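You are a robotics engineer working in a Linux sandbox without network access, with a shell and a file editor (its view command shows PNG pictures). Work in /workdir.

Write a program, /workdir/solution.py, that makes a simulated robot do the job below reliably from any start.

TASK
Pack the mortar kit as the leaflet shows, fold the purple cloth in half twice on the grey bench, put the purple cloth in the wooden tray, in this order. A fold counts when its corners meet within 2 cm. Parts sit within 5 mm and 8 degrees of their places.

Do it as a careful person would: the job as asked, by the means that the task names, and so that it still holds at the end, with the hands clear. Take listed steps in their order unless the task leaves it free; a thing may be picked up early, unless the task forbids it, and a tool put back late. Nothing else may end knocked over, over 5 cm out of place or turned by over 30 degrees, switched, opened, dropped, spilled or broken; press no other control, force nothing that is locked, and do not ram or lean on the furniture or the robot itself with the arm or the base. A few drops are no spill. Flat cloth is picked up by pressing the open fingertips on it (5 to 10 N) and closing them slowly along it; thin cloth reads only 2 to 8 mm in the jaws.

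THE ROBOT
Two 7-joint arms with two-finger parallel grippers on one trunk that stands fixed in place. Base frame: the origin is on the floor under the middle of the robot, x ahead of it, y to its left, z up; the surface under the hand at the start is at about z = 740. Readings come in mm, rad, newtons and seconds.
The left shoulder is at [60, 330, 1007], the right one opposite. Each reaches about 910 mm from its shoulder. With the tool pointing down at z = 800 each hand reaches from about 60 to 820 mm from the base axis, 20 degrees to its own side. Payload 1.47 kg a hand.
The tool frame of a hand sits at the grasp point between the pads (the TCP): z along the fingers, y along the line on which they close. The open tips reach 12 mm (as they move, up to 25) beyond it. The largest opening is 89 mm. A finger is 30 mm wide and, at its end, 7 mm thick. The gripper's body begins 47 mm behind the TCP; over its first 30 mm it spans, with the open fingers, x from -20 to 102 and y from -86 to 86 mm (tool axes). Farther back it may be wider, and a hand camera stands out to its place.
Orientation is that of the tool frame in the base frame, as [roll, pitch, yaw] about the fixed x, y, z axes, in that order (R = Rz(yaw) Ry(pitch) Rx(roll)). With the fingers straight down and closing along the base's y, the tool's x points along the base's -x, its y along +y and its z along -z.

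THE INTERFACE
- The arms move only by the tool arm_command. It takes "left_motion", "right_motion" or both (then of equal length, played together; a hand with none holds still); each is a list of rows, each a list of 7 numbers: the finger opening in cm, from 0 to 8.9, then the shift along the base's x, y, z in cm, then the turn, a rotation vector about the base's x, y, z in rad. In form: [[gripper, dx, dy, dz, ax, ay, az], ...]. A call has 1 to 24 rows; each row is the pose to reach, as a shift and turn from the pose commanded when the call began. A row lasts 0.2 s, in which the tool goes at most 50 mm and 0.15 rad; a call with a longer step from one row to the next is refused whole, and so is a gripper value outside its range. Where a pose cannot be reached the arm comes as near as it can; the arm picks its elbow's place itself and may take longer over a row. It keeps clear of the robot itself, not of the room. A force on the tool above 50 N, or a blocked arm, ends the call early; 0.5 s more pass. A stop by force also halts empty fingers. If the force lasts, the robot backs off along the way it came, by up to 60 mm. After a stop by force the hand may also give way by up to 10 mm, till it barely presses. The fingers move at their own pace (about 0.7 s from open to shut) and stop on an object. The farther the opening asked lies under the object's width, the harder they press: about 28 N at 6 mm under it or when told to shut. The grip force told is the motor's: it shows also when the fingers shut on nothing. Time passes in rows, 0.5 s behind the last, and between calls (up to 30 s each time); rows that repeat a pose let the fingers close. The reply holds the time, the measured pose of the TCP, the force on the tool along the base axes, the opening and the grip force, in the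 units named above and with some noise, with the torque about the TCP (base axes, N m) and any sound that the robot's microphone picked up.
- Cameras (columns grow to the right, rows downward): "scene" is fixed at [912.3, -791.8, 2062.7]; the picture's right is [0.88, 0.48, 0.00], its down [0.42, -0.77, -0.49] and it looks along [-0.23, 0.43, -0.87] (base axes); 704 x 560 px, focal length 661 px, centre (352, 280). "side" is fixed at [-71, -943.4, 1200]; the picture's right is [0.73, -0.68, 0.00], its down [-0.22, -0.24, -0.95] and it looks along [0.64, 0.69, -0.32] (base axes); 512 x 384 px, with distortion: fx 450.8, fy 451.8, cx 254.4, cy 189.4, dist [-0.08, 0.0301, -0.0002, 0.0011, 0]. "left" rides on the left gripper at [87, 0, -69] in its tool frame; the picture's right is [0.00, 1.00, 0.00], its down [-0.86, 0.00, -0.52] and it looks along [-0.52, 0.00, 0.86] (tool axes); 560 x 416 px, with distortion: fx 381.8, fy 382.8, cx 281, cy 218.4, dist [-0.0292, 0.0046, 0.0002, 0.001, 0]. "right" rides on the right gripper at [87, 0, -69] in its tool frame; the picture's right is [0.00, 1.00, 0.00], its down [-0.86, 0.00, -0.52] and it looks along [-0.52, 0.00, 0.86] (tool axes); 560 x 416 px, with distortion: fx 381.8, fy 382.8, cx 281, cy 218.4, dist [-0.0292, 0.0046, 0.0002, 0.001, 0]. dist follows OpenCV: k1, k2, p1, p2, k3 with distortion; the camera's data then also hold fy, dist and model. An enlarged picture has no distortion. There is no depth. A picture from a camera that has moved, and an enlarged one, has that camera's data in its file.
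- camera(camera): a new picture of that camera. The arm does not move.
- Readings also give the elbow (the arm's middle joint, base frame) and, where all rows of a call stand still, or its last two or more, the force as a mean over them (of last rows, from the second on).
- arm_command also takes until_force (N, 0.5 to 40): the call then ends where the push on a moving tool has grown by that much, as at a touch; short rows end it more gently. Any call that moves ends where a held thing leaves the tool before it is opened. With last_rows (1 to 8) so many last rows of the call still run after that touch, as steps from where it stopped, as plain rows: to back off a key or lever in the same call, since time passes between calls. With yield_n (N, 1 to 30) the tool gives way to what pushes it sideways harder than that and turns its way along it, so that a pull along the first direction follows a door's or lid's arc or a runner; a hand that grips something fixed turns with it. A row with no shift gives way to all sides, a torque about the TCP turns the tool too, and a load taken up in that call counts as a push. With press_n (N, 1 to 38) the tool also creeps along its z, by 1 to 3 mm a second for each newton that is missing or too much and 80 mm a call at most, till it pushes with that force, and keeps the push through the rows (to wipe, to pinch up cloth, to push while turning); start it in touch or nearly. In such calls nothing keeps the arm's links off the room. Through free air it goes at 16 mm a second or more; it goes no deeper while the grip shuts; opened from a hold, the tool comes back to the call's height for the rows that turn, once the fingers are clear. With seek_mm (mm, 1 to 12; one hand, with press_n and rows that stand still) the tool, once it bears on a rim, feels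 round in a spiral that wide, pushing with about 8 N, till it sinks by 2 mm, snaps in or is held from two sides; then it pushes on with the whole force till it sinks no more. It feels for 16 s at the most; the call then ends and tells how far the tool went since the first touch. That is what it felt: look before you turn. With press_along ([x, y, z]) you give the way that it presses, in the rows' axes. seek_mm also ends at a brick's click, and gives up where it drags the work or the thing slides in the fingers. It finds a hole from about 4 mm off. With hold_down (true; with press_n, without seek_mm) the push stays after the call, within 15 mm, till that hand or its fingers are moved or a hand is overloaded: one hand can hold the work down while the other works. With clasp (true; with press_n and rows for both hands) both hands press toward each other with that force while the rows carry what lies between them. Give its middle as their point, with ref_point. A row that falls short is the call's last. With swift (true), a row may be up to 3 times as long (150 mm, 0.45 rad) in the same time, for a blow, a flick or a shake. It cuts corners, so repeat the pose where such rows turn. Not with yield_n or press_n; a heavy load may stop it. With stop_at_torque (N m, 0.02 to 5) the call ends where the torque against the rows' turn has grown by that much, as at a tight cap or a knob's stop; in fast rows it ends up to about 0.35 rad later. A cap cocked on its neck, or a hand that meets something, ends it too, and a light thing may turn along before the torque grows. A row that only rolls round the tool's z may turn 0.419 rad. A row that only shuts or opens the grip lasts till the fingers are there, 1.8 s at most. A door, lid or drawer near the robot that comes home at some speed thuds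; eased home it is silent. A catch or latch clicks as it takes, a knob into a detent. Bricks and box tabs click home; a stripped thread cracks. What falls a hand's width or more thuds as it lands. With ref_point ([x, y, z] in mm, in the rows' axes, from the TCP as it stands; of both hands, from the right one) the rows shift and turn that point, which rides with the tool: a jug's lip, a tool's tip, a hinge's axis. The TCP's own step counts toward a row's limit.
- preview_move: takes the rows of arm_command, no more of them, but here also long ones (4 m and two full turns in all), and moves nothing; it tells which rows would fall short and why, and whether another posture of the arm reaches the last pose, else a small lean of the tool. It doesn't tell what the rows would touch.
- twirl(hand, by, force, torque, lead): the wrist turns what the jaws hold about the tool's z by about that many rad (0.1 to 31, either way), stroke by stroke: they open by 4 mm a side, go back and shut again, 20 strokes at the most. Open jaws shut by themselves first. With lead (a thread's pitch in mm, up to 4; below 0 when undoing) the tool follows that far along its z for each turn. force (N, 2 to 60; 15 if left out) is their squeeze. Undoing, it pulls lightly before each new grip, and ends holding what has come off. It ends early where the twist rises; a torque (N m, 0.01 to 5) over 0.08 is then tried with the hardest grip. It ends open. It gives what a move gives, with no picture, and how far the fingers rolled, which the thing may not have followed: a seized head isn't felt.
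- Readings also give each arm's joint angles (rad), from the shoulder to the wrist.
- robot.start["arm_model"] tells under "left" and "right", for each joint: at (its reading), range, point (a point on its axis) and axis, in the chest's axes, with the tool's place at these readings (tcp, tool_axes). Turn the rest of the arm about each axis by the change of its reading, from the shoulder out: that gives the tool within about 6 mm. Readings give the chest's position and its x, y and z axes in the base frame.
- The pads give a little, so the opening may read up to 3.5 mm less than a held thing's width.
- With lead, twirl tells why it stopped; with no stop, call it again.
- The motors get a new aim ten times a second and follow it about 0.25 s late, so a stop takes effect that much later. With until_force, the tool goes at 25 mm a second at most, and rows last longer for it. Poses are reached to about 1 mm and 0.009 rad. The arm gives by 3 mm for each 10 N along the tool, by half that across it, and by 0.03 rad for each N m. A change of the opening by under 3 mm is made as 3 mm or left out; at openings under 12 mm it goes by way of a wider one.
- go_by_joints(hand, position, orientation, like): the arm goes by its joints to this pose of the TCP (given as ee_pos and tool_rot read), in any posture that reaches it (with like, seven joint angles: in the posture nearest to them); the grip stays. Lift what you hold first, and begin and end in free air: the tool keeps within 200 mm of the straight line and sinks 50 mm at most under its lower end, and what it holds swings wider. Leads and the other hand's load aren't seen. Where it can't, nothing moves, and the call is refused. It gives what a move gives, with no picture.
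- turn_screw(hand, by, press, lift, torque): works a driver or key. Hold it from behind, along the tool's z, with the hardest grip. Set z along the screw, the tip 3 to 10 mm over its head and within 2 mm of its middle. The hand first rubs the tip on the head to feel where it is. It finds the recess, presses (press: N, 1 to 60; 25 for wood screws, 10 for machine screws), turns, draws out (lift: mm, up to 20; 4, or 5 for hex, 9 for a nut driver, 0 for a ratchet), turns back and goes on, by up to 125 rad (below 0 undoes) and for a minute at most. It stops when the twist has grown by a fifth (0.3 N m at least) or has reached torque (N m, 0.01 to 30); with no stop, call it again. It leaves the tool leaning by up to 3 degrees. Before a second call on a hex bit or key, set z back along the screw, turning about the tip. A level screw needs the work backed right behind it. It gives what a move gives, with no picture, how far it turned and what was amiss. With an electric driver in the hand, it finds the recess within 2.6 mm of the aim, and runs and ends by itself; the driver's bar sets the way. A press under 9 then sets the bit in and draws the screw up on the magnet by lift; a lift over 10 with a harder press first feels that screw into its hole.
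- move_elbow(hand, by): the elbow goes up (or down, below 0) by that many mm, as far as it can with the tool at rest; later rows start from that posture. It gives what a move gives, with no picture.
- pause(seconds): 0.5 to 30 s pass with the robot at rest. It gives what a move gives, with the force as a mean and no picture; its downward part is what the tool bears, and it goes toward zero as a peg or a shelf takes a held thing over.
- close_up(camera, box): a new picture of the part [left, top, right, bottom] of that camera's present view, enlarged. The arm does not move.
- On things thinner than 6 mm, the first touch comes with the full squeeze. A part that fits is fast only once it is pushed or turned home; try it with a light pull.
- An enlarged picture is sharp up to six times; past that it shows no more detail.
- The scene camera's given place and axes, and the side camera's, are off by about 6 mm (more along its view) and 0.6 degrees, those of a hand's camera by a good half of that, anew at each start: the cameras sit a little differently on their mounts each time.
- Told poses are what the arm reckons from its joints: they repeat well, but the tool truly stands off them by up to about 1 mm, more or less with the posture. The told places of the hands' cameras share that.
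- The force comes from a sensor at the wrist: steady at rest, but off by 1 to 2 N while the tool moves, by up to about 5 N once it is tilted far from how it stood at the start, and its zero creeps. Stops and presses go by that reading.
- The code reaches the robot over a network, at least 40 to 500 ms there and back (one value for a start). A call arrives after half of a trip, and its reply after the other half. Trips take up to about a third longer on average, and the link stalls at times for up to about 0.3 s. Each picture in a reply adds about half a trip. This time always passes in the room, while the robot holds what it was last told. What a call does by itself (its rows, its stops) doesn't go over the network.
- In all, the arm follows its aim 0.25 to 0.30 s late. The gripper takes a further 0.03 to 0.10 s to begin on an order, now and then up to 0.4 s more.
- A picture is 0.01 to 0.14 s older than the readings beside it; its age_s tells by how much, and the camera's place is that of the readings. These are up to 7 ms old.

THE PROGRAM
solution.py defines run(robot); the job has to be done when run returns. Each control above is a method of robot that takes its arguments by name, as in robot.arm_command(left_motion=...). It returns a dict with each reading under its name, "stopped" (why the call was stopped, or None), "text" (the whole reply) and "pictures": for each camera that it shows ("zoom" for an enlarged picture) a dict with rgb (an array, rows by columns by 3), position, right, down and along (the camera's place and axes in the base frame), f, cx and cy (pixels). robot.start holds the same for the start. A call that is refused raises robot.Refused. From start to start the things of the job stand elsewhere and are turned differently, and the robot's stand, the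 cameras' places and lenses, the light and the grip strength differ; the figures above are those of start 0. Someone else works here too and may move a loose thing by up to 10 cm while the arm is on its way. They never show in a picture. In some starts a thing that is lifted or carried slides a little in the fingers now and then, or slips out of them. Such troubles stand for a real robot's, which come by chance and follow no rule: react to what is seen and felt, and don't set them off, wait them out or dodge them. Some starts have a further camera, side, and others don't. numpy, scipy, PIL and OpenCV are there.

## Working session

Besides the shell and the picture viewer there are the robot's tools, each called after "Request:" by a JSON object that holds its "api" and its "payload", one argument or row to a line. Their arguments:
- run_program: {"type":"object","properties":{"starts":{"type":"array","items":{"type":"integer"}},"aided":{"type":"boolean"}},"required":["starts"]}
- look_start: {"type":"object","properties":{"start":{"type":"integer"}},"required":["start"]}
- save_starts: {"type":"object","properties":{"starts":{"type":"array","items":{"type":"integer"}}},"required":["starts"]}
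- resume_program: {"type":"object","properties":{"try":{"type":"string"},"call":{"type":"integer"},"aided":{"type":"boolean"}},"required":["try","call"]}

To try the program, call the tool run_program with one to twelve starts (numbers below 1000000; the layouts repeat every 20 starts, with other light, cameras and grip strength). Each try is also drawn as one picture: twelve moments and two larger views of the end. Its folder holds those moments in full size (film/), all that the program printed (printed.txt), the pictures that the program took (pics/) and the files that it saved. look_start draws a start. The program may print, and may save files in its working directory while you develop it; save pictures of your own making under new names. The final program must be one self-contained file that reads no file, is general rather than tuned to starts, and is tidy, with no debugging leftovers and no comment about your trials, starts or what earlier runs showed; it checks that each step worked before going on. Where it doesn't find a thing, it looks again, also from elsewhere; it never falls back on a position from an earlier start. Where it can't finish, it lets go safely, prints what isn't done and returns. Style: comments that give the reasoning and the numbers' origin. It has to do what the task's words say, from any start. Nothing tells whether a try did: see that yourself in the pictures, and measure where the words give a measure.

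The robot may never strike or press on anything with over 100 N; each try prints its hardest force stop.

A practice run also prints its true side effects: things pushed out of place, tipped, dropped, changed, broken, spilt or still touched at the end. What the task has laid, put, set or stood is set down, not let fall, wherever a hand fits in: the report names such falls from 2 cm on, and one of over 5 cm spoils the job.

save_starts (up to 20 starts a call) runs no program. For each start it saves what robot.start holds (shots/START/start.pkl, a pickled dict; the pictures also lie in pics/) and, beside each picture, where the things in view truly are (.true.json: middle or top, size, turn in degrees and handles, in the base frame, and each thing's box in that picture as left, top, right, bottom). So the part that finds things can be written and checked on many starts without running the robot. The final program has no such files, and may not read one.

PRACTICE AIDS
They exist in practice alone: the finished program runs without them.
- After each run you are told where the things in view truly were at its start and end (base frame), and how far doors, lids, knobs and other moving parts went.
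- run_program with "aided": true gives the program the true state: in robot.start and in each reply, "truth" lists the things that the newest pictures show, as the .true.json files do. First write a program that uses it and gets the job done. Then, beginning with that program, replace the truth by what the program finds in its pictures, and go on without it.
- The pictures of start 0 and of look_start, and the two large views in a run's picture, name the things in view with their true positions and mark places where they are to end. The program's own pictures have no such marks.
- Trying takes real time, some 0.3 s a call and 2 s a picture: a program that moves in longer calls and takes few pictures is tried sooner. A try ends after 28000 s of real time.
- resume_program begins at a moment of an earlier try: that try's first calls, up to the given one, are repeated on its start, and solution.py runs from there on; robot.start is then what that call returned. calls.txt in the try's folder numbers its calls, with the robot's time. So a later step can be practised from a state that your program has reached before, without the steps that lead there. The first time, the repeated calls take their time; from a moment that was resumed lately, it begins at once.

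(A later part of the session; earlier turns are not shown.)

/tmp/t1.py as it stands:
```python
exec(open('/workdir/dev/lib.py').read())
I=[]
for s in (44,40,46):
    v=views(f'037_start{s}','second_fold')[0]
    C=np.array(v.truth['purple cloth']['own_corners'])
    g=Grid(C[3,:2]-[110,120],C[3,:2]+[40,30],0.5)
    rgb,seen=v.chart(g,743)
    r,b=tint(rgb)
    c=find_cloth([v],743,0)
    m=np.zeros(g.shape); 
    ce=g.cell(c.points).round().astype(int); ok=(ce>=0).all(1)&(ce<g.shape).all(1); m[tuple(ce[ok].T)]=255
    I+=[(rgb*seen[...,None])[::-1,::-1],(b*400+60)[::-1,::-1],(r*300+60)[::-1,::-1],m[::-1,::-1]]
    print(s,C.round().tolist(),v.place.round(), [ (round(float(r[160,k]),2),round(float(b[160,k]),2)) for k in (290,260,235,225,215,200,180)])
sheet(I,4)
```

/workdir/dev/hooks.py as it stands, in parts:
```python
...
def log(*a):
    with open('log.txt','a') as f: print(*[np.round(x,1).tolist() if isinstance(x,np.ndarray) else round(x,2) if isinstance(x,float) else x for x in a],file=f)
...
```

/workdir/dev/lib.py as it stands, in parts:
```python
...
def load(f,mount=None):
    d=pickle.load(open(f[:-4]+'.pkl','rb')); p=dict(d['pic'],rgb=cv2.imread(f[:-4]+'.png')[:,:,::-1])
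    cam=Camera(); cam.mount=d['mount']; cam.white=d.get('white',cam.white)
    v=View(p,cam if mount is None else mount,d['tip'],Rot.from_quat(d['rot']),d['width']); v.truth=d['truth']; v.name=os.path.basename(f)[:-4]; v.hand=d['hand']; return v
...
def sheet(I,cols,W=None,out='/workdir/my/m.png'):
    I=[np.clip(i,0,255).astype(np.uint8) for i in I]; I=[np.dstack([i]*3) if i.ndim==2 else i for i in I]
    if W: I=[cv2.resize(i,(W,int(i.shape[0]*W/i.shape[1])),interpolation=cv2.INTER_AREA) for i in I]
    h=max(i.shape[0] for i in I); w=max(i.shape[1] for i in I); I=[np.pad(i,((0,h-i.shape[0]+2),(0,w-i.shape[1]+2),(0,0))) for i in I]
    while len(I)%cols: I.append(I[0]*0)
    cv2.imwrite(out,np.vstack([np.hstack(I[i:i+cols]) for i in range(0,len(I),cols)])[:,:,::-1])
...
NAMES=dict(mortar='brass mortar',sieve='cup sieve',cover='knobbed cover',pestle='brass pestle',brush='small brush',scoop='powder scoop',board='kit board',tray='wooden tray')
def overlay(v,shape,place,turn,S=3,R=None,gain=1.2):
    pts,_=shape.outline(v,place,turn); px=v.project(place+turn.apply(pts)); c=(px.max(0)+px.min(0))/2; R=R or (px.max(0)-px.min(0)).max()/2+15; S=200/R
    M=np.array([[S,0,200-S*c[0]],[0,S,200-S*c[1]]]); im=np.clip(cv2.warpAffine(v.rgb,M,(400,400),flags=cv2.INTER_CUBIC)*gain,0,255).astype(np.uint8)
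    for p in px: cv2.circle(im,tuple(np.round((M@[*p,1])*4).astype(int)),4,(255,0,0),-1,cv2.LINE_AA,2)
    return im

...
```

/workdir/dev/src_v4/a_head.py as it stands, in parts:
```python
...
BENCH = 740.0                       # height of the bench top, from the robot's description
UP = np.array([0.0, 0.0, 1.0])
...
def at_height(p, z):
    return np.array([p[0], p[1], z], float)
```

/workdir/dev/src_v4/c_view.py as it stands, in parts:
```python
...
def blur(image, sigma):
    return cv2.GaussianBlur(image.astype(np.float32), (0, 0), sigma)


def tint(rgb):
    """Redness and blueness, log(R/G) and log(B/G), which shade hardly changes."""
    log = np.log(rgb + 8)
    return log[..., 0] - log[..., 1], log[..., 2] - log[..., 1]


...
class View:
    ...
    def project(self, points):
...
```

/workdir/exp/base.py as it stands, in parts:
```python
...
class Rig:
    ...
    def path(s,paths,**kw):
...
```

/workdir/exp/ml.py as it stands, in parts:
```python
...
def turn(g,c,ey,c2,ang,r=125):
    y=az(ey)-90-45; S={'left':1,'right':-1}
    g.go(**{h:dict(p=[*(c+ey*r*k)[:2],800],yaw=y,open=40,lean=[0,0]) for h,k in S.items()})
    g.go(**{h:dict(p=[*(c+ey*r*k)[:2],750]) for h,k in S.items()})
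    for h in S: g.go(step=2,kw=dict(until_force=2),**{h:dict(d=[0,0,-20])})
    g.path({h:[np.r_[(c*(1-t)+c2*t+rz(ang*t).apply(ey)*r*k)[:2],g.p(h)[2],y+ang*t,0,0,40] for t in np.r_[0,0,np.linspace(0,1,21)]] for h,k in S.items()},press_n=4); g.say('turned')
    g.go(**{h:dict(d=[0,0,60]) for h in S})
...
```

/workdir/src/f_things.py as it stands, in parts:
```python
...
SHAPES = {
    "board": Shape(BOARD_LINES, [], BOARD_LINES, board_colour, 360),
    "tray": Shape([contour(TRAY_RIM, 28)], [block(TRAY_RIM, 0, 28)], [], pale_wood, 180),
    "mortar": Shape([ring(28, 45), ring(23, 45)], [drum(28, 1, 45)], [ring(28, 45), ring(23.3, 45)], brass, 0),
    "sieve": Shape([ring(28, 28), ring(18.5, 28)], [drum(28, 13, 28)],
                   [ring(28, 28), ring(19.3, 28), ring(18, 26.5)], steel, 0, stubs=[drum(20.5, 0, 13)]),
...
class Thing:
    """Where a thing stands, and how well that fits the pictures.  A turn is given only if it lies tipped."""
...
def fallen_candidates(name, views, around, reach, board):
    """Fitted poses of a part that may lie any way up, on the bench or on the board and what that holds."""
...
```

```bash
cd /workdir; for s in 180 181 182 183 184 185 186 187; do echo "== $s"; grep -E "DROP|LIES|find_fallen|drag_clear|set_upright|RESULT|STOP|ELBOW" runs/085_start$s/log.txt | cut -c1-170; done
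```

```text
== 180
DROP mortar at [-65.7, -96.1, 48.1]
121 find_fallen mortar False least 0.71 d [-0.5, -0.1, 0.5] tilt 0 0 0.65
LIES mortar [-67.0, -114.3, 22.0] tilt 0 foot 0.0 shot 16
   ELBOW left [0.8, 0.1, -0.8, 1.9, 0.1, 1.1, 1.9] False
   ELBOW left [0.5, 0.7, -0.6, 1.4, 0.4, 1.1, -0.3] False
DROP sieve at [-66.5, 12.9, 71.4]
216 find_fallen sieve True least 0.46 d [-0.8, -0.1, 0.6] tilt 21 21 0.64
LIES sieve [-65.1, -0.7, 48.0] tilt 21 foot 21.0 shot 24
   ELBOW left [0.7, 0.7, -1.0, 1.4, 0.6, 1.4, 1.7] False
280 set_upright sieve 21
295 find_fallen sieve False least 0.69 d [-1.0, 1.2, -1.0] tilt 0 0 0.63
LIES sieve [312.0, -70.9, 15.0] tilt 0 foot 1.0 shot 27
   ELBOW left [1.0, 0.8, -0.7, 1.0, 0.5, 1.5, 1.8] False
   ELBOW left [0.5, 0.7, -0.5, 1.4, 0.4, 1.2, -0.2] False
DROP cover at [-11.5, -95.2, 44.0]
390 find_fallen cover False least 0.38 d [94.6, 15.6, -1.5] tilt 0 141 1.0
STOP 452.3 stopped in row 15 (left hand): the arm was blocked (forearm on something outside); the commanded pos ('left', [451.0, 365.0, 1030.0], [400.0, 330.0, 1030.0, -1
STOP 454.1 stopped in row 2 (left hand): the arm was blocked (forearm on something outside); the commanded pose ('left', [452.0, 366.0, 1031.0], [640.0, 250.0, 1030.0, -3
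LIES cover [-23.0, -172.3, 16.0] tilt 141 foot -17.0 shot 51
   ELBOW left [2.1, 0.3, -2.4, 2.0, 0.2, 1.4, 1.3] True
DROP pestle at [37.7, -2.4, 45.5]
531 find_fallen pestle False least 0.7 d [-0.3, 0.9, 0.3] tilt 0 3 0.64
LIES pestle [36.3, -18.0, 37.0] tilt 3 foot 22.0 shot 55
DROP brush at [21.5, -22.0, 44.4]
   ELBOW left [-0.2, 0.4, 0.7, 1.6, -0.3, 1.2, -1.8] False
641 find_fallen brush False least 0.69 d [-1.5, 0.5, -0.1] tilt 0 0 0.63
LIES brush [43.5, -34.6, 35.0] tilt 0 foot 28.0 shot 64
DROP scoop at [56.9, -100.8, 44.7]
750 find_fallen scoop False least 0.63 d [-0.7, 1.2, 0.5] tilt 0 0 0.57
LIES scoop [65.5, -109.2, 8.0] tilt 0 foot 0.0 shot 73
794 drag_clear scoop [-61.4, -22.5, 6.2]
813 find_fallen scoop False least 0.6 d [-1.6, 1.7, 0.5] tilt 0 0 0.54
LIES scoop [80.8, -141.0, 8.0] tilt 0 foot 0.0 shot 77
RESULT ['mortar ok', 'sieve ok', 'the cover cannot be found', 'pestle ok', 'brush ok', 'scoop ok']
== 181
   ELBOW left [0.6, 0.3, -0.5, 1.9, 0.2, 0.9, 1.5] False
DROP mortar at [-103.3, 49.6, 48.1]
126 find_fallen mortar True least 0.38 d [0.2, 0.8, 0.2] tilt 90 90 0.65
LIES mortar [-165.7, 50.4, 28.0] tilt 90 foot -5.0 shot 16
   ELBOW left [0.6, 0.4, -0.9, 1.7, 0.3, 1.2, 1.8] False
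187 set_upright mortar 90
202 find_fallen mortar False least 0.74 d [-0.0, 0.8, -0.5] tilt 0 0 0.68
LIES mortar [330.3, -51.4, 23.0] tilt 0 foot 1.0 shot 19
   ELBOW left [1.0, 0.5, -0.6, 1.4, 0.3, 1.3, 1.8] False
DROP sieve at [-66.6, -42.1, 57.9]
303 find_fallen sieve False least 0.72 d [0.1, 0.9, 0.2] tilt 0 0 0.66
LIES sieve [-64.6, -60.0, 42.0] tilt 0 foot 28.0 shot 27
   ELBOW left [0.4, 0.1, -0.6, 1.9, 0.1, 1.1, 1.9] False
   ELBOW left [0.4, 0.5, -0.6, 1.7, 0.3, 1.0, -0.4] False
DROP cover at [-34.9, -80.2, 44.0]
401 find_fallen cover False least 0.38 d [44.6, 45.8, -13.5] tilt 0 66 1.0
LIES cover [-20.8, -105.2, 28.0] tilt 66 foot -9.0 shot 52
   ELBOW left [2.2, 0.3, -2.4, 2.0, 0.2, 1.4, 1.3] True
DROP pestle at [37.4, -2.4, 45.6]
548 find_fallen pestle False least 0.7 d [-0.1, -0.1, 0.1] tilt 0 3 0.64
LIES pestle [35.3, -21.2, 37.0] tilt 3 foot 22.0 shot 56
DROP brush at [8.4, -46.0, 50.2]
   ELBOW left [-0.4, 0.1, 0.7, 1.9, -0.1, 1.1, -1.9] False
659 find_fallen brush False least 0.69 d [0.6, 0.8, 0.3] tilt 0 0 0.63
LIES brush [10.7, -61.2, 35.0] tilt 0 foot 28.0 shot 65
DROP scoop at [30.7, -75.2, 50.8]
773 find_fallen scoop False least 0.69 d [0.3, 0.8, 0.3] tilt 0 0 0.63
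LIES scoop [38.2, -88.3, 36.0] tilt 0 foot 28.0 shot 74
RESULT ['mortar ok', 'sieve ok', 'the cover cannot be found', 'pestle ok', 'brush ok', 'scoop ok']
== 182
DROP mortar at [-55.6, -95.9, 48.0]
   ELBOW left [0.8, 0.2, -0.6, 2.2, 0.2, 0.8, -1.5] False
   ELBOW left [0.9, -0.1, -0.6, 2.1, -0.0, 1.1, -1.9] False
   ELBOW left [0.8, 0.3, -0.7, 1.8, 0.2, 1.2, -0.1] False
118 find_fallen mortar False least 0.71 d [-0.1, -0.5, 0.5] tilt 0 0 0.65
LIES mortar [-56.8, -146.6, 22.0] tilt 0 foot 0.0 shot 16
   ELBOW left [1.1, -0.1, -1.0, 2.1, -0.1, 1.1, 2.1] True
STOP 163.5 stopped in row 6 (left hand): the held thing left the tool; the commanded pose is now the measured o ('left', [465.0, 236.0, 814.0], [637.0, 244.0, 813.0, -90.
175 find_fallen mortar False least 0.69 d [0.5, -0.5, 0.5] tilt 0 0 0.63
LIES mortar [-57.8, -141.6, 22.0] tilt 0 foot 0.0 shot 20
DROP sieve at [-66.4, -42.1, 56.5]
266 find_fallen sieve False least 0.68 d [0.1, -0.4, 0.4] tilt 0 0 0.62
LIES sieve [-67.1, -65.6, 42.0] tilt 0 foot 28.0 shot 28
DROP cover at [102.4, 1.5, 44.3]
360 find_fallen cover False least 0.38 d [31.9, 116.8, -1.5] tilt 0 140 1.0
LIES cover [191.2, -6.2, 16.0] tilt 140 foot -20.0 shot 53
   ELBOW left [1.7, 0.5, -2.1, 2.0, 0.4, 1.4, 1.1] True
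DROP pestle at [-63.2, -43.9, 88.8]
   ELBOW left [-0.3, 0.3, 0.5, 2.1, -0.2, 0.8, -0.5] False
   ELBOW left [-0.4, -0.0, 0.7, 2.0, 0.0, 1.1, -2.0] False
   ELBOW left [-0.2, 0.3, 0.5, 1.7, -0.2, 1.2, 0.1] False
500 find_fallen pestle False least 0.71 d [0.7, -1.1, -0.0] tilt 0 0 0.65
LIES pestle [-77.7, -40.7, 39.0] tilt 0 foot 28.0 shot 59
   ELBOW left [-0.1, 0.7, 0.6, 1.6, -0.4, 1.0, -1.0] False
   ELBOW left [-0.1, 0.6, 0.6, 1.6, -0.4, 1.0, -1.0] False
DROP brush at [8.6, -64.3, 44.3]
   ELBOW left [-0.5, 0.2, 1.1, 1.9, -0.2, 1.1, -1.8] True
607 find_fallen brush False least 0.62 d [0.5, -1.0, 0.1] tilt 0 0 0.56
LIES brush [11.0, -78.4, 35.0] tilt 0 foot 28.0 shot 68
DROP scoop at [17.8, -80.6, 48.1]
STOP 700.7 stopped in row 14 (left hand): the held thing left the tool; the commanded pose is now the measured  ('left', [359.0, 56.0, 759.0], [526.0, 174.0, 786.0, 90.0]
   ELBOW left [0.2, 0.2, 0.5, 2.5, -0.1, 0.5, -0.9] False
   ELBOW left [0.2, -0.0, 0.6, 2.1, 0.0, 1.1, -0.0] False
713 find_fallen scoop False least 0.55 d [0.1, -1.1, 0.5] tilt 0 0 0.49
LIES scoop [124.4, -226.3, 8.0] tilt 0 foot 0.0 shot 77
   ELBOW left [-0.1, -0.4, 0.6, 2.4, 0.2, 1.1, 1.7] False
STOP 762.1 stopped in row 14 (left hand): the held thing left the tool; the commanded pose is now the measured  ('left', [380.0, 98.0, 760.0], [526.0, 175.0, 787.0, 90.0]
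776 find_fallen scoop False least 0.6 d [0.4, -1.3, 0.5] tilt 0 0 0.54
LIES scoop [80.3, -223.5, 8.0] tilt 0 foot 0.0 shot 81
RESULT ['mortar ok', 'sieve ok', 'the cover cannot be found', 'pestle ok', 'brush ok', 'scoop ok']
== 183
   ELBOW left [0.6, 0.3, -0.6, 1.9, 0.2, 0.9, 1.5] False
DROP mortar at [-66.6, 12.9, 48.1]
   ELBOW left [0.5, 0.6, -0.6, 1.7, 0.4, 0.9, -1.8] False
   ELBOW left [0.6, 0.3, -0.6, 1.7, 0.2, 1.2, -2.1] False
   ELBOW left [0.5, 0.8, -0.8, 1.2, 0.5, 1.4, -0.3] False
117 find_fallen mortar False least 0.71 d [-0.0, 0.1, 0.9] tilt 0 0 0.65
LIES mortar [-66.0, -11.5, 50.0] tilt 0 foot 28.0 shot 16
   ELBOW left [0.9, 0.7, -1.4, 1.7, 0.7, 1.4, 1.5] True
DROP sieve at [-40.9, -88.5, 42.0]
208 find_fallen sieve True least 0.38 d [0.1, 0.5, 0.0] tilt 19 20 0.61
LIES sieve [-36.9, -114.3, 20.0] tilt 20 foot -5.0 shot 25
265 set_upright sieve 19
   ELBOW left [0.2, 0.9, 0.8, 1.3, -0.6, 1.2, 0.3] False
   ELBOW left [0.0, 0.8, 1.2, 1.3, -0.8, 1.5, -1.6] True
282 find_fallen sieve False least 0.7 d [0.1, -0.3, -1.0] tilt 0 0 0.64
LIES sieve [348.0, -28.7, 15.0] tilt 0 foot 1.0 shot 28
   ELBOW left [-0.6, 0.6, 0.6, 1.7, -0.4, 1.0, -1.4] False
   ELBOW left [-0.6, 0.5, 0.6, 1.7, -0.3, 1.1, -1.4] False
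DROP cover at [-52.3, -69.1, 44.0]
   ELBOW left [-0.7, 0.3, 0.7, 2.1, -0.2, 0.8, -1.4] False
   ELBOW left [-0.8, -0.1, 0.8, 2.1, 0.0, 1.1, -2.0] False
   ELBOW left [-0.6, 0.3, 0.6, 1.7, -0.2, 1.2, 0.1] False
371 find_fallen cover False least 0.69 d [0.3, 0.4, 0.9] tilt 0 0 0.63
LIES cover [-37.9, -76.1, 42.0] tilt 0 foot 28.0 shot 36
DROP pestle at [21.7, -64.6, 45.6]
   ELBOW left [-0.3, 0.3, 0.5, 2.1, -0.2, 0.7, -1.2] False
   ELBOW left [-0.4, 0.0, 0.7, 2.0, -0.0, 1.1, -2.0] False
462 find_fallen pestle False least 0.74 d [1.1, 0.8, 0.5] tilt 0 90 0.68
LIES pestle [10.8, -79.6, 39.0] tilt 90 foot 28.0 shot 45
DROP brush at [8.4, -82.6, 44.3]
   ELBOW left [-0.3, -0.0, 0.6, 2.1, 0.0, 1.1, -2.0] False
565 find_fallen brush False least 0.62 d [-0.3, 0.7, 0.0] tilt 0 180 0.56
LIES brush [12.1, -139.1, 7.0] tilt 180 foot 0.0 shot 54
DROP scoop at [56.7, -101.1, 44.6]
662 find_fallen scoop False least 0.64 d [0.9, 1.0, 0.5] tilt 0 0 0.58
LIES scoop [68.4, -118.6, 8.0] tilt 0 foot 0.0 shot 62
706 drag_clear scoop [-50.0, 42.5, 6.7]
722 find_fallen scoop False least 0.61 d [0.4, 1.1, 0.5] tilt 0 0 0.55
LIES scoop [44.4, -142.6, 8.0] tilt 0 foot 0.0 shot 66
RESULT ['mortar ok', 'sieve ok', 'cover ok', 'pestle ok', 'brush ok', 'scoop ok']
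== 184
DROP mortar at [-84.9, 49.6, 48.1]
130 find_fallen mortar True least 0.38 d [-0.2, -0.1, -0.2] tilt 90 90 0.64
LIES mortar [-159.5, 48.9, 28.0] tilt 90 foot -6.0 shot 16
   ELBOW left [0.6, 0.1, -0.7, 1.9, 0.1, 1.1, 1.9] False
194 set_upright mortar 90
209 find_fallen mortar False least 0.73 d [0.2, 0.3, -0.5] tilt 0 0 0.67
LIES mortar [339.5, -32.1, 23.0] tilt 0 foot 1.0 shot 19
DROP sieve at [-66.8, -23.7, 71.6]
309 find_fallen sieve False least 0.73 d [0.0, -0.4, 0.2] tilt 0 0 0.67
LIES sieve [-66.6, -42.3, 42.0] tilt 0 foot 28.0 shot 27
DROP cover at [-21.6, -87.6, 44.2]
413 find_fallen cover False least 0.38 d [99.3, 46.6, -1.5] tilt 0 141 1.0
LIES cover [-5.0, -169.3, 16.0] tilt 141 foot -16.0 shot 52
   ELBOW left [1.9, 0.4, -2.2, 2.0, 0.3, 1.4, 1.2] True
DROP pestle at [-32.5, -94.2, 45.7]
562 find_fallen pestle True least 0.48 d [-0.4, -0.2, -0.4] tilt 22 51 0.6
LIES pestle [-31.8, -107.1, 29.0] tilt 51 foot -7.0 shot 56
622 set_upright pestle 22
   ELBOW left [0.4, 0.7, 0.8, 1.2, -0.5, 1.4, -1.7] False
638 find_fallen pestle False least 0.76 d [-0.5, -0.5, -1.0] tilt 0 45 0.7
LIES pestle [363.7, -10.0, 12.0] tilt 45 foot -4.0 shot 59
   ELBOW left [-0.3, 0.5, 0.6, 1.9, -0.4, 0.9, -1.1] False
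   ELBOW left [-0.3, 0.4, 0.6, 1.9, -0.3, 0.9, -1.1] False
DROP brush at [8.4, -27.6, 44.4]
   ELBOW left [-1.8, -0.7, 1.9, 2.1, 0.9, 1.0, 1.3] True
750 find_fallen brush False least 0.69 d [0.5, -0.2, 0.1] tilt 0 2 0.63
LIES brush [11.0, -52.4, 35.0] tilt 2 foot 27.0 shot 67
DROP scoop at [56.6, -101.2, 44.7]
872 find_fallen scoop False least 0.64 d [0.5, 0.3, 0.5] tilt 0 0 0.58
LIES scoop [67.7, -123.3, 8.0] tilt 0 foot 0.0 shot 76
918 drag_clear scoop [-32.2, -55.6, 3.5]
938 find_fallen scoop False least 0.62 d [-0.1, 0.8, 0.5] tilt 0 0 0.56
LIES scoop [98.7, -135.3, 8.0] tilt 0 foot 0.0 shot 80
RESULT ['mortar ok', 'sieve ok', 'the cover cannot be found', 'pestle ok', 'brush ok', 'scoop ok']
== 185
   ELBOW left [0.5, 0.3, -0.6, 1.9, 0.2, 0.9, 1.4] False
DROP mortar at [-84.9, 49.6, 48.0]
136 find_fallen mortar False least 0.69 d [-0.6, -0.3, 0.6] tilt 0 0 0.63
LIES mortar [-102.3, 49.8, 50.0] tilt 0 foot 28.0 shot 16
   ELBOW left [0.6, 0.4, -1.0, 1.7, 0.4, 1.2, 1.7] False
DROP sieve at [-66.6, -60.4, 44.9]
240 find_fallen sieve False least 0.65 d [-0.4, 0.3, 0.4] tilt 0 0 0.59
LIES sieve [-64.9, -84.1, 42.0] tilt 0 foot 28.0 shot 25
   ELBOW left [0.4, 0.0, -0.6, 2.0, 0.0, 1.1, 2.0] False
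   ELBOW left [0.4, 0.0, -0.5, 2.3, 0.0, 0.8, -0.3] False
   ELBOW left [0.5, 0.5, -0.7, 1.7, 0.4, 1.1, -0.5] False
DROP cover at [-103.3, 49.6, 88.2]
   ELBOW left [0.3, 0.5, -0.5, 1.7, 0.3, 1.0, -1.9] False
   ELBOW left [0.3, 0.7, -0.7, 1.2, 0.5, 1.4, -0.2] False
346 find_fallen cover True least 0.38 d [-0.3, -0.1, 0.4] tilt 141 141 0.49
LIES cover [-144.9, 49.9, 16.0] tilt 141 foot -20.0 shot 34
   ELBOW left [0.8, 0.6, -1.3, 1.7, 0.6, 1.3, 1.6] True
404 set_upright cover 141
   ELBOW left [0.1, 0.7, 0.6, 1.5, -0.4, 1.1, 0.2] False
   ELBOW left [-0.2, 0.7, 1.1, 1.5, -0.6, 1.3, -1.6] True
423 find_fallen cover True least 0.38 d [0.1, 0.0, 1.8] tilt 178 180 0.6
LIES cover [331.1, 19.8, 15.0] tilt 180 foot 1.0 shot 37
481 set_upright cover 178
   ELBOW left [0.1, 0.7, 0.5, 1.5, -0.4, 1.1, 0.2] False
   ELBOW left [-0.1, 0.6, 1.0, 1.5, -0.5, 1.3, -1.7] False
497 find_fallen cover True least 0.38 d [-0.5, 0.1, -0.0] tilt 142 141 0.55
LIES cover [311.1, -0.2, 16.0] tilt 141 foot -18.0 shot 40
546 set_upright cover 142
   ELBOW left [0.1, 0.7, 0.6, 1.5, -0.4, 1.1, 0.3] False
   ELBOW left [-0.2, 0.7, 1.1, 1.5, -0.6, 1.4, -1.6] True
564 find_fallen cover True least 0.38 d [-0.3, 0.7, 0.2] tilt 143 142 0.52
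LIES cover [325.1, 32.8, 16.0] tilt 142 foot -20.0 shot 43
625 set_upright cover 143
   ELBOW left [0.1, 0.6, 0.6, 1.5, -0.4, 1.1, 0.2] False
   ELBOW left [-0.1, 0.6, 1.0, 1.5, -0.5, 1.3, -1.7] False
641 find_fallen cover True least 0.38 d [0.2, 0.3, 0.1] tilt 142 142 0.53
LIES cover [324.1, 28.8, 16.0] tilt 142 foot -18.0 shot 46
699 set_upright cover 142
   ELBOW left [0.1, 0.7, 0.6, 1.5, -0.4, 1.1, 0.2] False
   ELBOW left [-0.2, 0.6, 1.1, 1.5, -0.6, 1.3, -1.7] True
716 find_fallen cover False least 0.65 d [-0.2, -0.3, -0.5] tilt 0 0 0.59
LIES cover [300.1, -38.2, 15.0] tilt 0 foot 1.0 shot 49
DROP pestle at [37.5, -57.4, 45.6]
822 find_fallen pestle False least 0.68 d [-0.2, -0.0, 1.3] tilt 0 4 0.62
LIES pestle [29.1, -62.2, 37.0] tilt 4 foot 22.0 shot 57
DROP brush at [8.5, -64.3, 44.3]
   ELBOW left [-0.3, 0.0, 0.5, 2.0, -0.0, 1.1, -2.0] False
947 find_fallen brush False least 0.62 d [0.1, 0.1, 0.3] tilt 0 0 0.56
LIES brush [9.5, -86.2, 35.0] tilt 0 foot 28.0 shot 66
DROP scoop at [43.7, -88.2, 44.9]
1071 find_fallen scoop False least 0.56 d [-0.4, 0.3, 0.5] tilt 0 180 0.5
LIES scoop [58.0, -127.8, 8.0] tilt 180 foot 0.0 shot 75
1115 drag_clear scoop [-5.7, 34.1, 7.8]
1135 find_fallen scoop False least 0.53 d [-0.1, 0.7, 0.5] tilt 0 180 0.47
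LIES scoop [38.0, -128.9, 8.0] tilt 180 foot 0.0 shot 79
RESULT ['mortar ok', 'sieve ok', 'cover ok', 'pestle ok', 'brush ok', 'scoop ok']
== 186
DROP mortar at [-103.3, 49.6, 48.0]
   ELBOW left [0.4, 0.5, -0.7, 1.5, 0.3, 1.3, -0.2] False
130 find_fallen mortar True least 0.38 d [-0.2, 0.4, -0.5] tilt 89 90 0.63
LIES mortar [-162.9, 52.1, 28.0] tilt 90 foot -6.0 shot 16
   ELBOW left [0.9, 0.3, -1.2, 1.9, 0.3, 1.2, 1.8] True
198 set_upright mortar 89
   ELBOW left [0.2, 0.5, 0.5, 1.7, -0.3, 1.0, 0.2] False
   ELBOW left [-0.0, 0.4, 1.0, 1.7, -0.4, 1.2, -1.7] False
213 find_fallen mortar False least 0.74 d [-0.4, 1.1, -0.5] tilt 0 0 0.68
LIES mortar [339.0, -40.3, 23.0] tilt 0 foot 1.0 shot 19
DROP sieve at [-66.9, -23.7, 71.2]
   ELBOW left [-0.6, -0.0, 0.6, 2.1, 0.0, 1.1, -2.0] False
313 find_fallen sieve False least 0.72 d [-0.2, 0.4, -0.2] tilt 0 0 0.66
LIES sieve [-67.4, -37.1, 42.0] tilt 0 foot 28.0 shot 27
DROP cover at [-22.3, -88.6, 44.0]
418 find_fallen cover True least 0.38 d [-0.4, 0.9, -0.6] tilt 140 141 0.56
LIES cover [-4.6, -139.3, 16.0] tilt 141 foot -20.0 shot 36
486 set_upright cover 140
501 find_fallen cover True least 0.38 d [0.2, 0.6, -0.5] tilt 141 141 0.55
LIES cover [392.8, 10.8, 16.0] tilt 141 foot -20.0 shot 39
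554 set_upright cover 141
   ELBOW left [0.3, 0.3, 0.5, 1.7, -0.2, 1.2, -1.9] False
570 find_fallen cover True least 0.38 d [-0.4, 1.5, -0.5] tilt 142 141 0.58
LIES cover [374.7, -6.1, 16.0] tilt 141 foot -20.0 shot 42
621 set_upright cover 142
   ELBOW left [0.2, 0.4, 0.6, 1.7, -0.2, 1.2, -1.8] False
636 find_fallen cover False least 0.7 d [0.2, 1.1, -0.5] tilt 0 0 0.64
LIES cover [323.6, -46.0, 15.0] tilt 0 foot 1.0 shot 45
DROP pestle at [37.3, -39.1, 45.6]
740 find_fallen pestle False least 0.72 d [-0.4, 0.6, -0.3] tilt 0 3 0.66
LIES pestle [34.7, -55.4, 37.0] tilt 3 foot 22.0 shot 53
DROP brush at [8.4, -82.6, 44.4]
857 find_fallen brush False least 0.59 d [0.2, 0.8, 0.0] tilt 0 180 0.53
LIES brush [47.5, -161.9, 7.0] tilt 180 foot 0.0 shot 62
DROP scoop at [30.7, -75.2, 47.2]
973 find_fallen scoop False least 0.68 d [0.2, 1.8, 0.3] tilt 0 0 0.62
LIES scoop [44.2, -88.0, 36.0] tilt 0 foot 28.0 shot 70
1036 find_fallen scoop False least 0.67 d [0.2, 1.6, -0.1] tilt 0 0 0.61
LIES scoop [44.2, -88.0, 36.0] tilt 0 foot 28.0 shot 75
   ELBOW left [0.8, -0.4, -0.5, 2.4, -0.2, 1.1, -1.8] False
1098 find_fallen scoop False least 0.67 d [0.4, 1.6, 0.0] tilt 0 0 0.61
LIES scoop [44.2, -88.0, 36.0] tilt 0 foot 28.0 shot 80
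   ELBOW left [1.0, -0.5, -0.7, 2.4, -0.3, 1.1, -1.7] False
   ELBOW left [0.7, -0.1, -0.6, 2.1, -0.0, 1.1, 0.0] False
1160 find_fallen scoop False least 0.67 d [0.1, 1.7, 0.2] tilt 0 0 0.61
LIES scoop [44.2, -88.0, 36.0] tilt 0 foot 28.0 shot 85
   ELBOW left [0.8, -0.2, -0.7, 2.5, -0.1, 0.8, 0.4] False
   ELBOW left [0.6, -0.1, -0.5, 2.5, -0.1, 0.8, 1.7] False
   ELBOW left [1.3, -0.6, -0.9, 2.4, -0.5, 1.2, -1.6] False
   ELBOW left [1.0, -0.1, -0.8, 2.1, -0.1, 1.1, 0.0] False
1223 find_fallen scoop False least 0.67 d [0.2, 1.6, 0.4] tilt 0 0 0.61
LIES scoop [44.2, -88.0, 36.0] tilt 0 foot 28.0 shot 90
   ELBOW left [0.6, -0.4, -0.5, 2.4, -0.2, 1.1, 2.1] False
   ELBOW left [1.0, -0.2, -0.9, 2.5, -0.2, 0.8, 0.4] False
   ELBOW left [0.8, -0.1, -0.7, 2.5, -0.1, 0.8, 1.8] False
   ELBOW left [1.5, -0.7, -1.0, 2.4, -0.6, 1.3, -1.4] True
1287 find_fallen scoop False least 0.67 d [0.1, 1.4, 0.4] tilt 0 0 0.61
LIES scoop [44.2, -88.0, 36.0] tilt 0 foot 28.0 shot 95
RESULT ['mortar ok', 'sieve ok', 'cover ok', 'pestle ok', 'brush ok', 'the scoop cannot be measured']
== 187
DROP mortar at [-66.6, 12.9, 48.1]
   ELBOW left [0.6, 0.6, -0.7, 1.7, 0.4, 1.0, -1.8] False
   ELBOW left [0.7, 0.3, -0.6, 1.7, 0.2, 1.2, -2.1] False
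   ELBOW left [0.6, 0.8, -0.9, 1.2, 0.6, 1.4, -0.3] False
134 find_fallen mortar False least 0.68 d [-0.2, -0.7, 0.9] tilt 0 0 0.62
LIES mortar [-66.7, -11.2, 50.0] tilt 0 foot 28.0 shot 16
   ELBOW left [1.0, 0.8, -1.4, 1.6, 0.8, 1.4, 1.5] True
DROP sieve at [-55.4, -88.7, 42.0]
240 find_fallen sieve True least 0.38 d [1.4, -1.2, 0.3] tilt 70 66 0.38
LIES sieve [-53.0, -106.0, 25.0] tilt 66 foot -16.0 shot 25
STOP 293.3 stopped in row 17 (left hand): the held thing left the tool; the commanded pose is now the measured  ('left', [542.0, 54.0, 788.0], [562.0, -124.0, 781.0, -42.
293 set_upright sieve 70
308 find_fallen sieve True least 0.38 d [0.1, -0.2, 0.1] tilt 175 180 0.41
LIES sieve [221.1, -52.6, 15.0] tilt 180 foot 1.0 shot 28
370 set_upright sieve 175
385 find_fallen sieve True least 0.44 d [-2.9, -0.0, 1.4] tilt 166 180 0.48
LIES sieve [352.2, -25.9, 15.0] tilt 180 foot 1.0 shot 31
443 set_upright sieve 166
458 find_fallen sieve True least 0.44 d [-1.4, -0.3, 1.0] tilt 174 180 0.48
LIES sieve [354.2, -22.9, 15.0] tilt 180 foot 1.0 shot 34
515 set_upright sieve 174
531 find_fallen sieve True least 0.38 d [-2.4, -0.3, 1.4] tilt 170 180 0.48
LIES sieve [350.2, -25.9, 15.0] tilt 180 foot 1.0 shot 37
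587 set_upright sieve 170
603 find_fallen sieve True least 0.45 d [-1.1, 0.2, 1.0] tilt 174 180 0.48
LIES sieve [355.2, -22.9, 15.0] tilt 180 foot 1.0 shot 40
659 set_upright sieve 174
675 find_fallen sieve True least 0.44 d [-0.7, -0.0, 0.4] tilt 178 180 0.51
LIES sieve [361.2, -14.9, 15.0] tilt 180 foot 1.0 shot 43
735 set_upright sieve 178
   ELBOW left [0.5, 0.7, 0.6, 1.1, -0.4, 1.4, -1.8] False
750 find_fallen sieve True least 0.38 d [-0.5, -0.1, 0.7] tilt 177 180 0.5
LIES sieve [356.2, -18.9, 15.0] tilt 180 foot 1.0 shot 46
817 set_upright sieve 177
   ELBOW left [0.4, 0.7, 0.7, 1.1, -0.4, 1.4, -1.8] False
833 find_fallen sieve True least 0.38 d [-0.7, -0.6, 0.4] tilt 176 180 0.5
LIES sieve [354.2, -21.9, 15.0] tilt 180 foot 1.0 shot 49
900 set_upright sieve 176
DROP pestle at [37.4, 15.9, 45.6]
935 find_fallen pestle False least 0.71 d [0.0, -0.5, 1.0] tilt 0 3 0.65
LIES pestle [36.2, -7.2, 37.0] tilt 3 foot 22.0 shot 53
DROP brush at [8.4, -64.3, 44.2]
   ELBOW left [-0.1, 0.1, 0.5, 2.0, -0.0, 1.1, -2.0] False
1054 find_fallen brush False least 0.55 d [0.0, -0.1, 0.0] tilt 0 180 0.49
LIES brush [6.2, -153.2, 7.0] tilt 180 foot 0.0 shot 62
DROP scoop at [54.4, -62.3, 47.3]
1165 find_fallen scoop False least 0.65 d [-0.3, 0.8, 1.0] tilt 0 0 0.59
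LIES scoop [74.2, -62.2, 36.0] tilt 0 foot 28.0 shot 70
RESULT ['mortar ok', 'the sieve will not go into its place', 'cover ok', 'pestle ok', 'brush ok', 'scoop ok']
```

```bash
cd /workdir; grep -A14 "DROP scoop" runs/085_start186/log.txt | cut -c1-170; cat dev/cases.py dev/lib.py | head -70; cat my/t1.py
```

```text
DROP scoop at [30.7, -75.2, 47.2]
973 find scoop err [0.2, 1.8, -0.2] -1.22 z 768.0 tilt 0 score 0.62
973 find_fallen scoop False least 0.68 d [0.2, 1.8, 0.3] tilt 0 0 0.62
LIES scoop [44.2, -88.0, 36.0] tilt 0 foot 28.0 shot 70
1012 find scoop NOT FOUND
1036 find scoop err [0.2, 1.6, -0.6] -0.94 z 768.0 tilt 0 score 0.61
1036 find_fallen scoop False least 0.67 d [0.2, 1.6, -0.1] tilt 0 0 0.61
LIES scoop [44.2, -88.0, 36.0] tilt 0 foot 28.0 shot 75
1075 find scoop NOT FOUND
   ELBOW left [0.8, -0.4, -0.5, 2.4, -0.2, 1.1, -1.8] False
1098 find scoop err [0.4, 1.6, -0.5] -1.01 z 768.0 tilt 0 score 0.61
1098 find_fallen scoop False least 0.67 d [0.4, 1.6, 0.0] tilt 0 0 0.61
LIES scoop [44.2, -88.0, 36.0] tilt 0 foot 28.0 shot 80
1137 find scoop NOT FOUND
   ELBOW left [1.0, -0.5, -0.7, 2.4, -0.3, 1.1, -1.7] False
exec(open('/workdir/dev/lib.py').read())
import re
def cases(pattern='084_*'):
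    out=[]
    for d in sorted(glob.glob('/workdir/runs/'+pattern)):
        shots=sorted(glob.glob(d+'/v*.png')); L=open(d+'/log.txt').read().splitlines(); fresh=False
        for l in L:
            if l.startswith('DROP'): fresh=True
            m=re.match(r'LIES (\w+) .* tilt (\d+) .* shot (\d+)',l)
            if m and fresh:
                fresh=False; i=max(k for k in range(int(m[3])) if shots[k].endswith('look_wider.png'))
                out.append((os.path.basename(d),m[1],int(m[2]),shots[i-1:i+1]))
    return out
import glob,pickle,os,sys
for f in sorted(glob.glob('/workdir/src/*.py')): exec(compile(open(f).read(),f,'exec'))
def load(f,mount=None):
    d=pickle.load(open(f[:-4]+'.pkl','rb')); p=dict(d['pic'],rgb=cv2.imread(f[:-4]+'.png')[:,:,::-1])
    cam=Camera(); cam.mount=d['mount']; cam.white=d.get('white',cam.white)
    v=View(p,cam if mount is None else mount,d['tip'],Rot.from_quat(d['rot']),d['width']); v.truth=d['truth']; v.name=os.path.basename(f)[:-4]; v.hand=d['hand']; return v
def views(run,tag='',mount=None): return [load(f,mount) for f in sorted(glob.glob(f'/workdir/runs/{run}/v*_{tag or "*"}.png'))]
def sheet(I,cols,W=None,out='/workdir/my/m.png'):
    I=[np.clip(i,0,255).astype(np.uint8) for i in I]; I=[np.dstack([i]*3) if i.ndim==2 else i for i in I]
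    if W: I=[cv2.resize(i,(W,int(i.shape[0]*W/i.shape[1])),interpolation=cv2.INTER_AREA) for i in I]
    h=max(i.shape[0] for i in I); w=max(i.shape[1] for i in I); I=[np.pad(i,((0,h-i.shape[0]+2),(0,w-i.shape[1]+2),(0,0))) for i in I]
    while len(I)%cols: I.append(I[0]*0)
    cv2.imwrite(out,np.vstack([np.hstack(I[i:i+cols]) for i in range(0,len(I),cols)])[:,:,::-1])
np.set_printoptions(precision=2,suppress=True,linewidth=150)
NAMES=dict(mortar='brass mortar',sieve='cup sieve',cover='knobbed cover',pestle='brass pestle',brush='small brush',scoop='powder scoop',board='kit board',tray='wooden tray')
def overlay(v,shape,place,turn,S=3,R=None,gain=1.2):
    pts,_=shape.outline(v,place,turn); px=v.project(place+turn.apply(pts)); c=(px.max(0)+px.min(0))/2; R=R or (px.max(0)-px.min(0)).max()/2+15; S=200/R
    M=np.array([[S,0,200-S*c[0]],[0,S,200-S*c[1]]]); im=np.clip(cv2.warpAffine(v.rgb,M,(400,400),flags=cv2.INTER_CUBIC)*gain,0,255).astype(np.uint8)
    for p in px: cv2.circle(im,tuple(np.round((M@[*p,1])*4).astype(int)),4,(255,0,0),-1,cv2.LINE_AA,2)
    return im

def cams(run):
    f=f'/tmp/cam_{run}.pkl'
    if not os.path.exists(f):
        C={}
        for h in 'lr': c=Camera(); calibrate(c,views(run,'s'+h)); C[h]=(c.mount,c.white)
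        pickle.dump(C,open(f,'wb'))
    o={}
    for h,(m,w) in pickle.load(open(f,'rb')).items(): o[h]=Camera(); o[h].mount=m; o[h].white=w
    return o
exec(open('/workdir/dev/cases.py').read()); exec(open('/workdir/dev/tum.py').read())
import time,multiprocessing as mp
cv2.setNumThreads(1)
def one(k):
    run,n,t,fs=C[k]
    V=[load(f) for f in fs]; T=V[0].truth.get(NAMES[n]) or V[1].truth[NAMES[n]]; c=np.array(T['centre'],float)
    around=at_height((V[0].tip-60*heading(-70)+V[1].tip-60*heading(30))/2,BENCH+25)
    t0=time.time(); B=V[0].truth.get('kit board') or V[1].truth['kit board']; F=fallen_candidates(n,V,around,125,Thing('board',at_height(B['centre'],740),B['yaw'])); b=max(F,key=lambda x:x.score); d=np.linalg.norm(b.middle-c)
    false=max([x.score for x in F if np.linalg.norm(x.middle-c)>12],default=0)
    return f"{run[-3:]} {n} {t}: d {d:.0f} tilt {b.tilt:.0f} sc {b.score:.2f} rk {F.index(b)} false {false:.2f} {time.time()-t0:.0f}s",[overlay(v,b.shape,b.place,b.turn,R=95) for v in V] if (t or d>5) else []
C=cases(sys.argv[1] if len(sys.argv)>1 else '084_*')
if len(sys.argv)>2: C=[c for c in C if re.match(sys.argv[2],f'{c[1]} {c[2]}')]
with mp.Pool(os.cpu_count()) as P: R=P.map(one,range(len(C)),1)
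for r in R: print(r[0])
sheet([i for r in R for i in r[1]],8,W=180)
```

```bash
cd /workdir && nproc && cat > my/t2.py <<'E'
exec(open('/workdir/dev/lib.py').read())
I=[]
for run,ids in (('085_start186',(71,72)),('085_start180',(34,35,36)),('085_start182',(36,37,38)),('085_start181',(35,36,37))):
    fs=sorted(glob.glob(f'/workdir/runs/{run}/v*.png'))
    if '186' in run: sel=[f for f in fs if int(os.path.basename(f)[1:4]) in (70,71)]+[fs[69]]
    else:
        k=[i for i,f in enumerate(fs) if f.endswith('survey.png') and i>12][0]; sel=fs[k-3:k]
    print(run,[os.path.basename(f) for f in sel]); I+=[load(f).rgb for f in sel]
sheet(I,3,W=420)
E
python my/t2.py
```

```text
2
085_start186 ['v070_hover_over.png', 'v071_hover_over.png', 'v069_look_wider.png']
085_start180 ['v032_look_wider.png', 'v033_look_wider.png', 'v034_look_wider.png']
085_start182 ['v034_look_wider.png', 'v035_look_wider.png', 'v036_look_wider.png']
085_start181 ['v033_look_wider.png', 'v034_look_wider.png', 'v035_look_wider.png']
```

View /workdir/my/m.png

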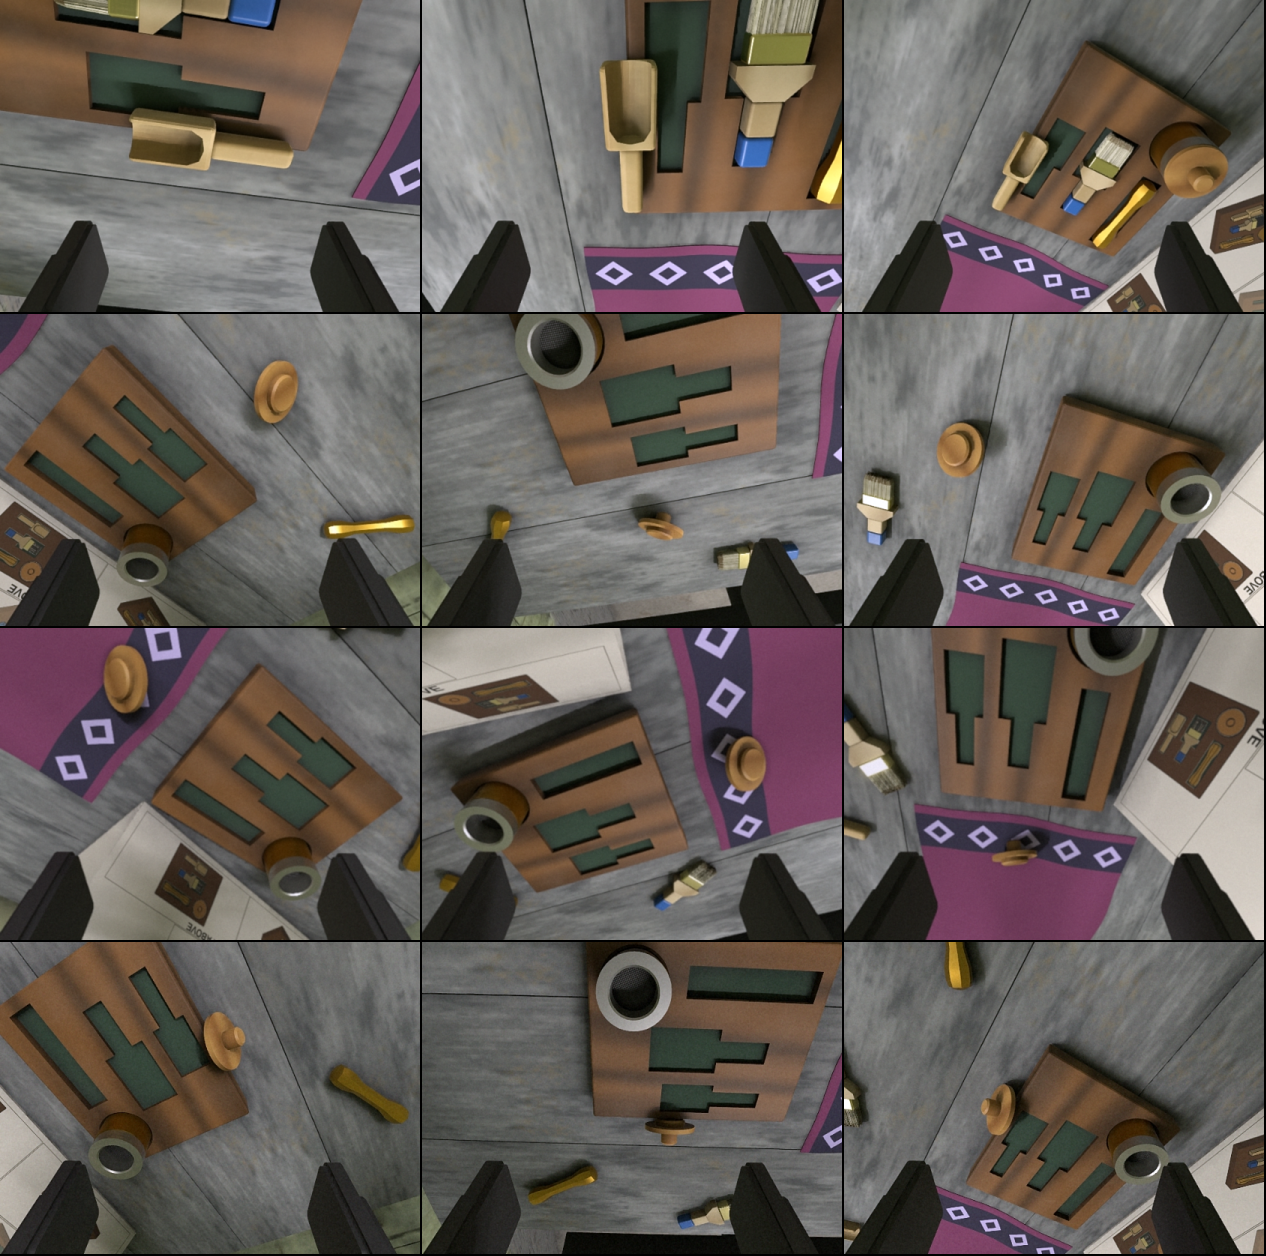

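```bash
cd /workdir && cat > my/t3.py <<'E'
exec(open('/workdir/dev/lib.py').read())
import re,time,multiprocessing as mp
cv2.setNumThreads(1)
def cases(pattern):
    out=[]
    for d in sorted(glob.glob('/workdir/runs/'+pattern)):
        shots=sorted(glob.glob(d+'/v*.png')); L=open(d+'/log.txt').read().splitlines()
        for l in L:
            m=re.match(r'LIES (\w+) .* tilt (\d+) .* shot (\d+)',l)
            if m:
                i=max(k for k in range(int(m[3])) if shots[k].endswith('look_wider.png'))
                out.append((os.path.basename(d),m[1],int(m[2]),shots[i-2:i+1]))
    return out
def one(k):
    run,n,t,fs=C[k]
    V=[load(f) for f in fs]; TT={}
    for v in V: TT.update(v.truth)
    T=TT[NAMES[n]]; c=np.array(T['centre'],float)
    around=at_height(np.mean([v.tip for v in V],0),BENCH+20)
    B=TT.get('kit board') or dict(centre=[900,900,0],yaw=-90)
    sh=[float(ndimage.map_coordinates(blur(SHAPES[n].colour(*tint(v.rgb))|(v.free==0),0.4*SHAPES[n].plan[0][:,1].max()*v.focal[0]/np.linalg.norm(around-v.place)),v.project(c[None]).T[::-1],order=0,cval=1)[0]) for v in V]
    t0=time.time(); F=fallen_candidates(n,V,around,150,Thing('board',at_height(B['centre'],740),B['yaw']))
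    if not F: return f"{run[-3:]} {n} {t}: none {np.round(sh,2)}",[]
    b=max(F,key=lambda x:x.score); d=np.linalg.norm(b.middle-c)
    false=max([x.score for x in F if np.linalg.norm(x.middle-c)>12],default=0)
    tilt=np.degrees(np.arccos(b.turn.apply(UP)[2]))
    return f"{run[-3:]} {n} {t}: d {d:.0f} tilt {tilt:.0f} sc {b.score:.2f} rk {F.index(b)} false {false:.2f} {time.time()-t0:.0f}s {np.round(sh,2)}",[overlay(v,b.shape,b.place,b.turn,R=75) for v in V]
C=cases(sys.argv[1])
if len(sys.argv)>2: C=[c for c in C if re.match(sys.argv[2],f'{c[0][-3:]} {c[1]} {c[2]}')]
with mp.Pool(2) as P: R=P.map(one,range(len(C)),1)
for r in R: print(r[0])
sheet([i for r in R for i in r[1]],6,W=200)
E
time python my/t3.py '085_*' '(18[0124] cover|187 sieve 66|183 sieve 20|180 sieve 21)'
```

```text
180 sieve 21: d 1 tilt 21 sc 0.64 rk 6 false 0.43 94s [0.95 0.63 0.95]
180 cover 141: d 239 tilt 56 sc 0.35 rk 2 false 0.35 32s [0.89 0.52 0.85]
181 cover 66: d 130 tilt 61 sc 0.24 rk 8 false 0.24 24s [0.85 0.51 0.68]
182 cover 140: d 146 tilt 42 sc 0.24 rk 1 false 0.24 23s [0.93 0.82 0.5 ]
183 sieve 20: d 1 tilt 19 sc 0.61 rk 0 false 0.00 84s [0.96 0.66 0.98]
184 cover 141: d 201 tilt 81 sc 0.24 rk 6 false 0.24 33s [0.92 0.44 0.68]
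187 sieve 66: d 2 tilt 70 sc 0.38 rk 2 false 0.26 73s [0.97 0.81 0.95]
real	3m21.005s
user	5m50.098s
sys	0m9.294s
```

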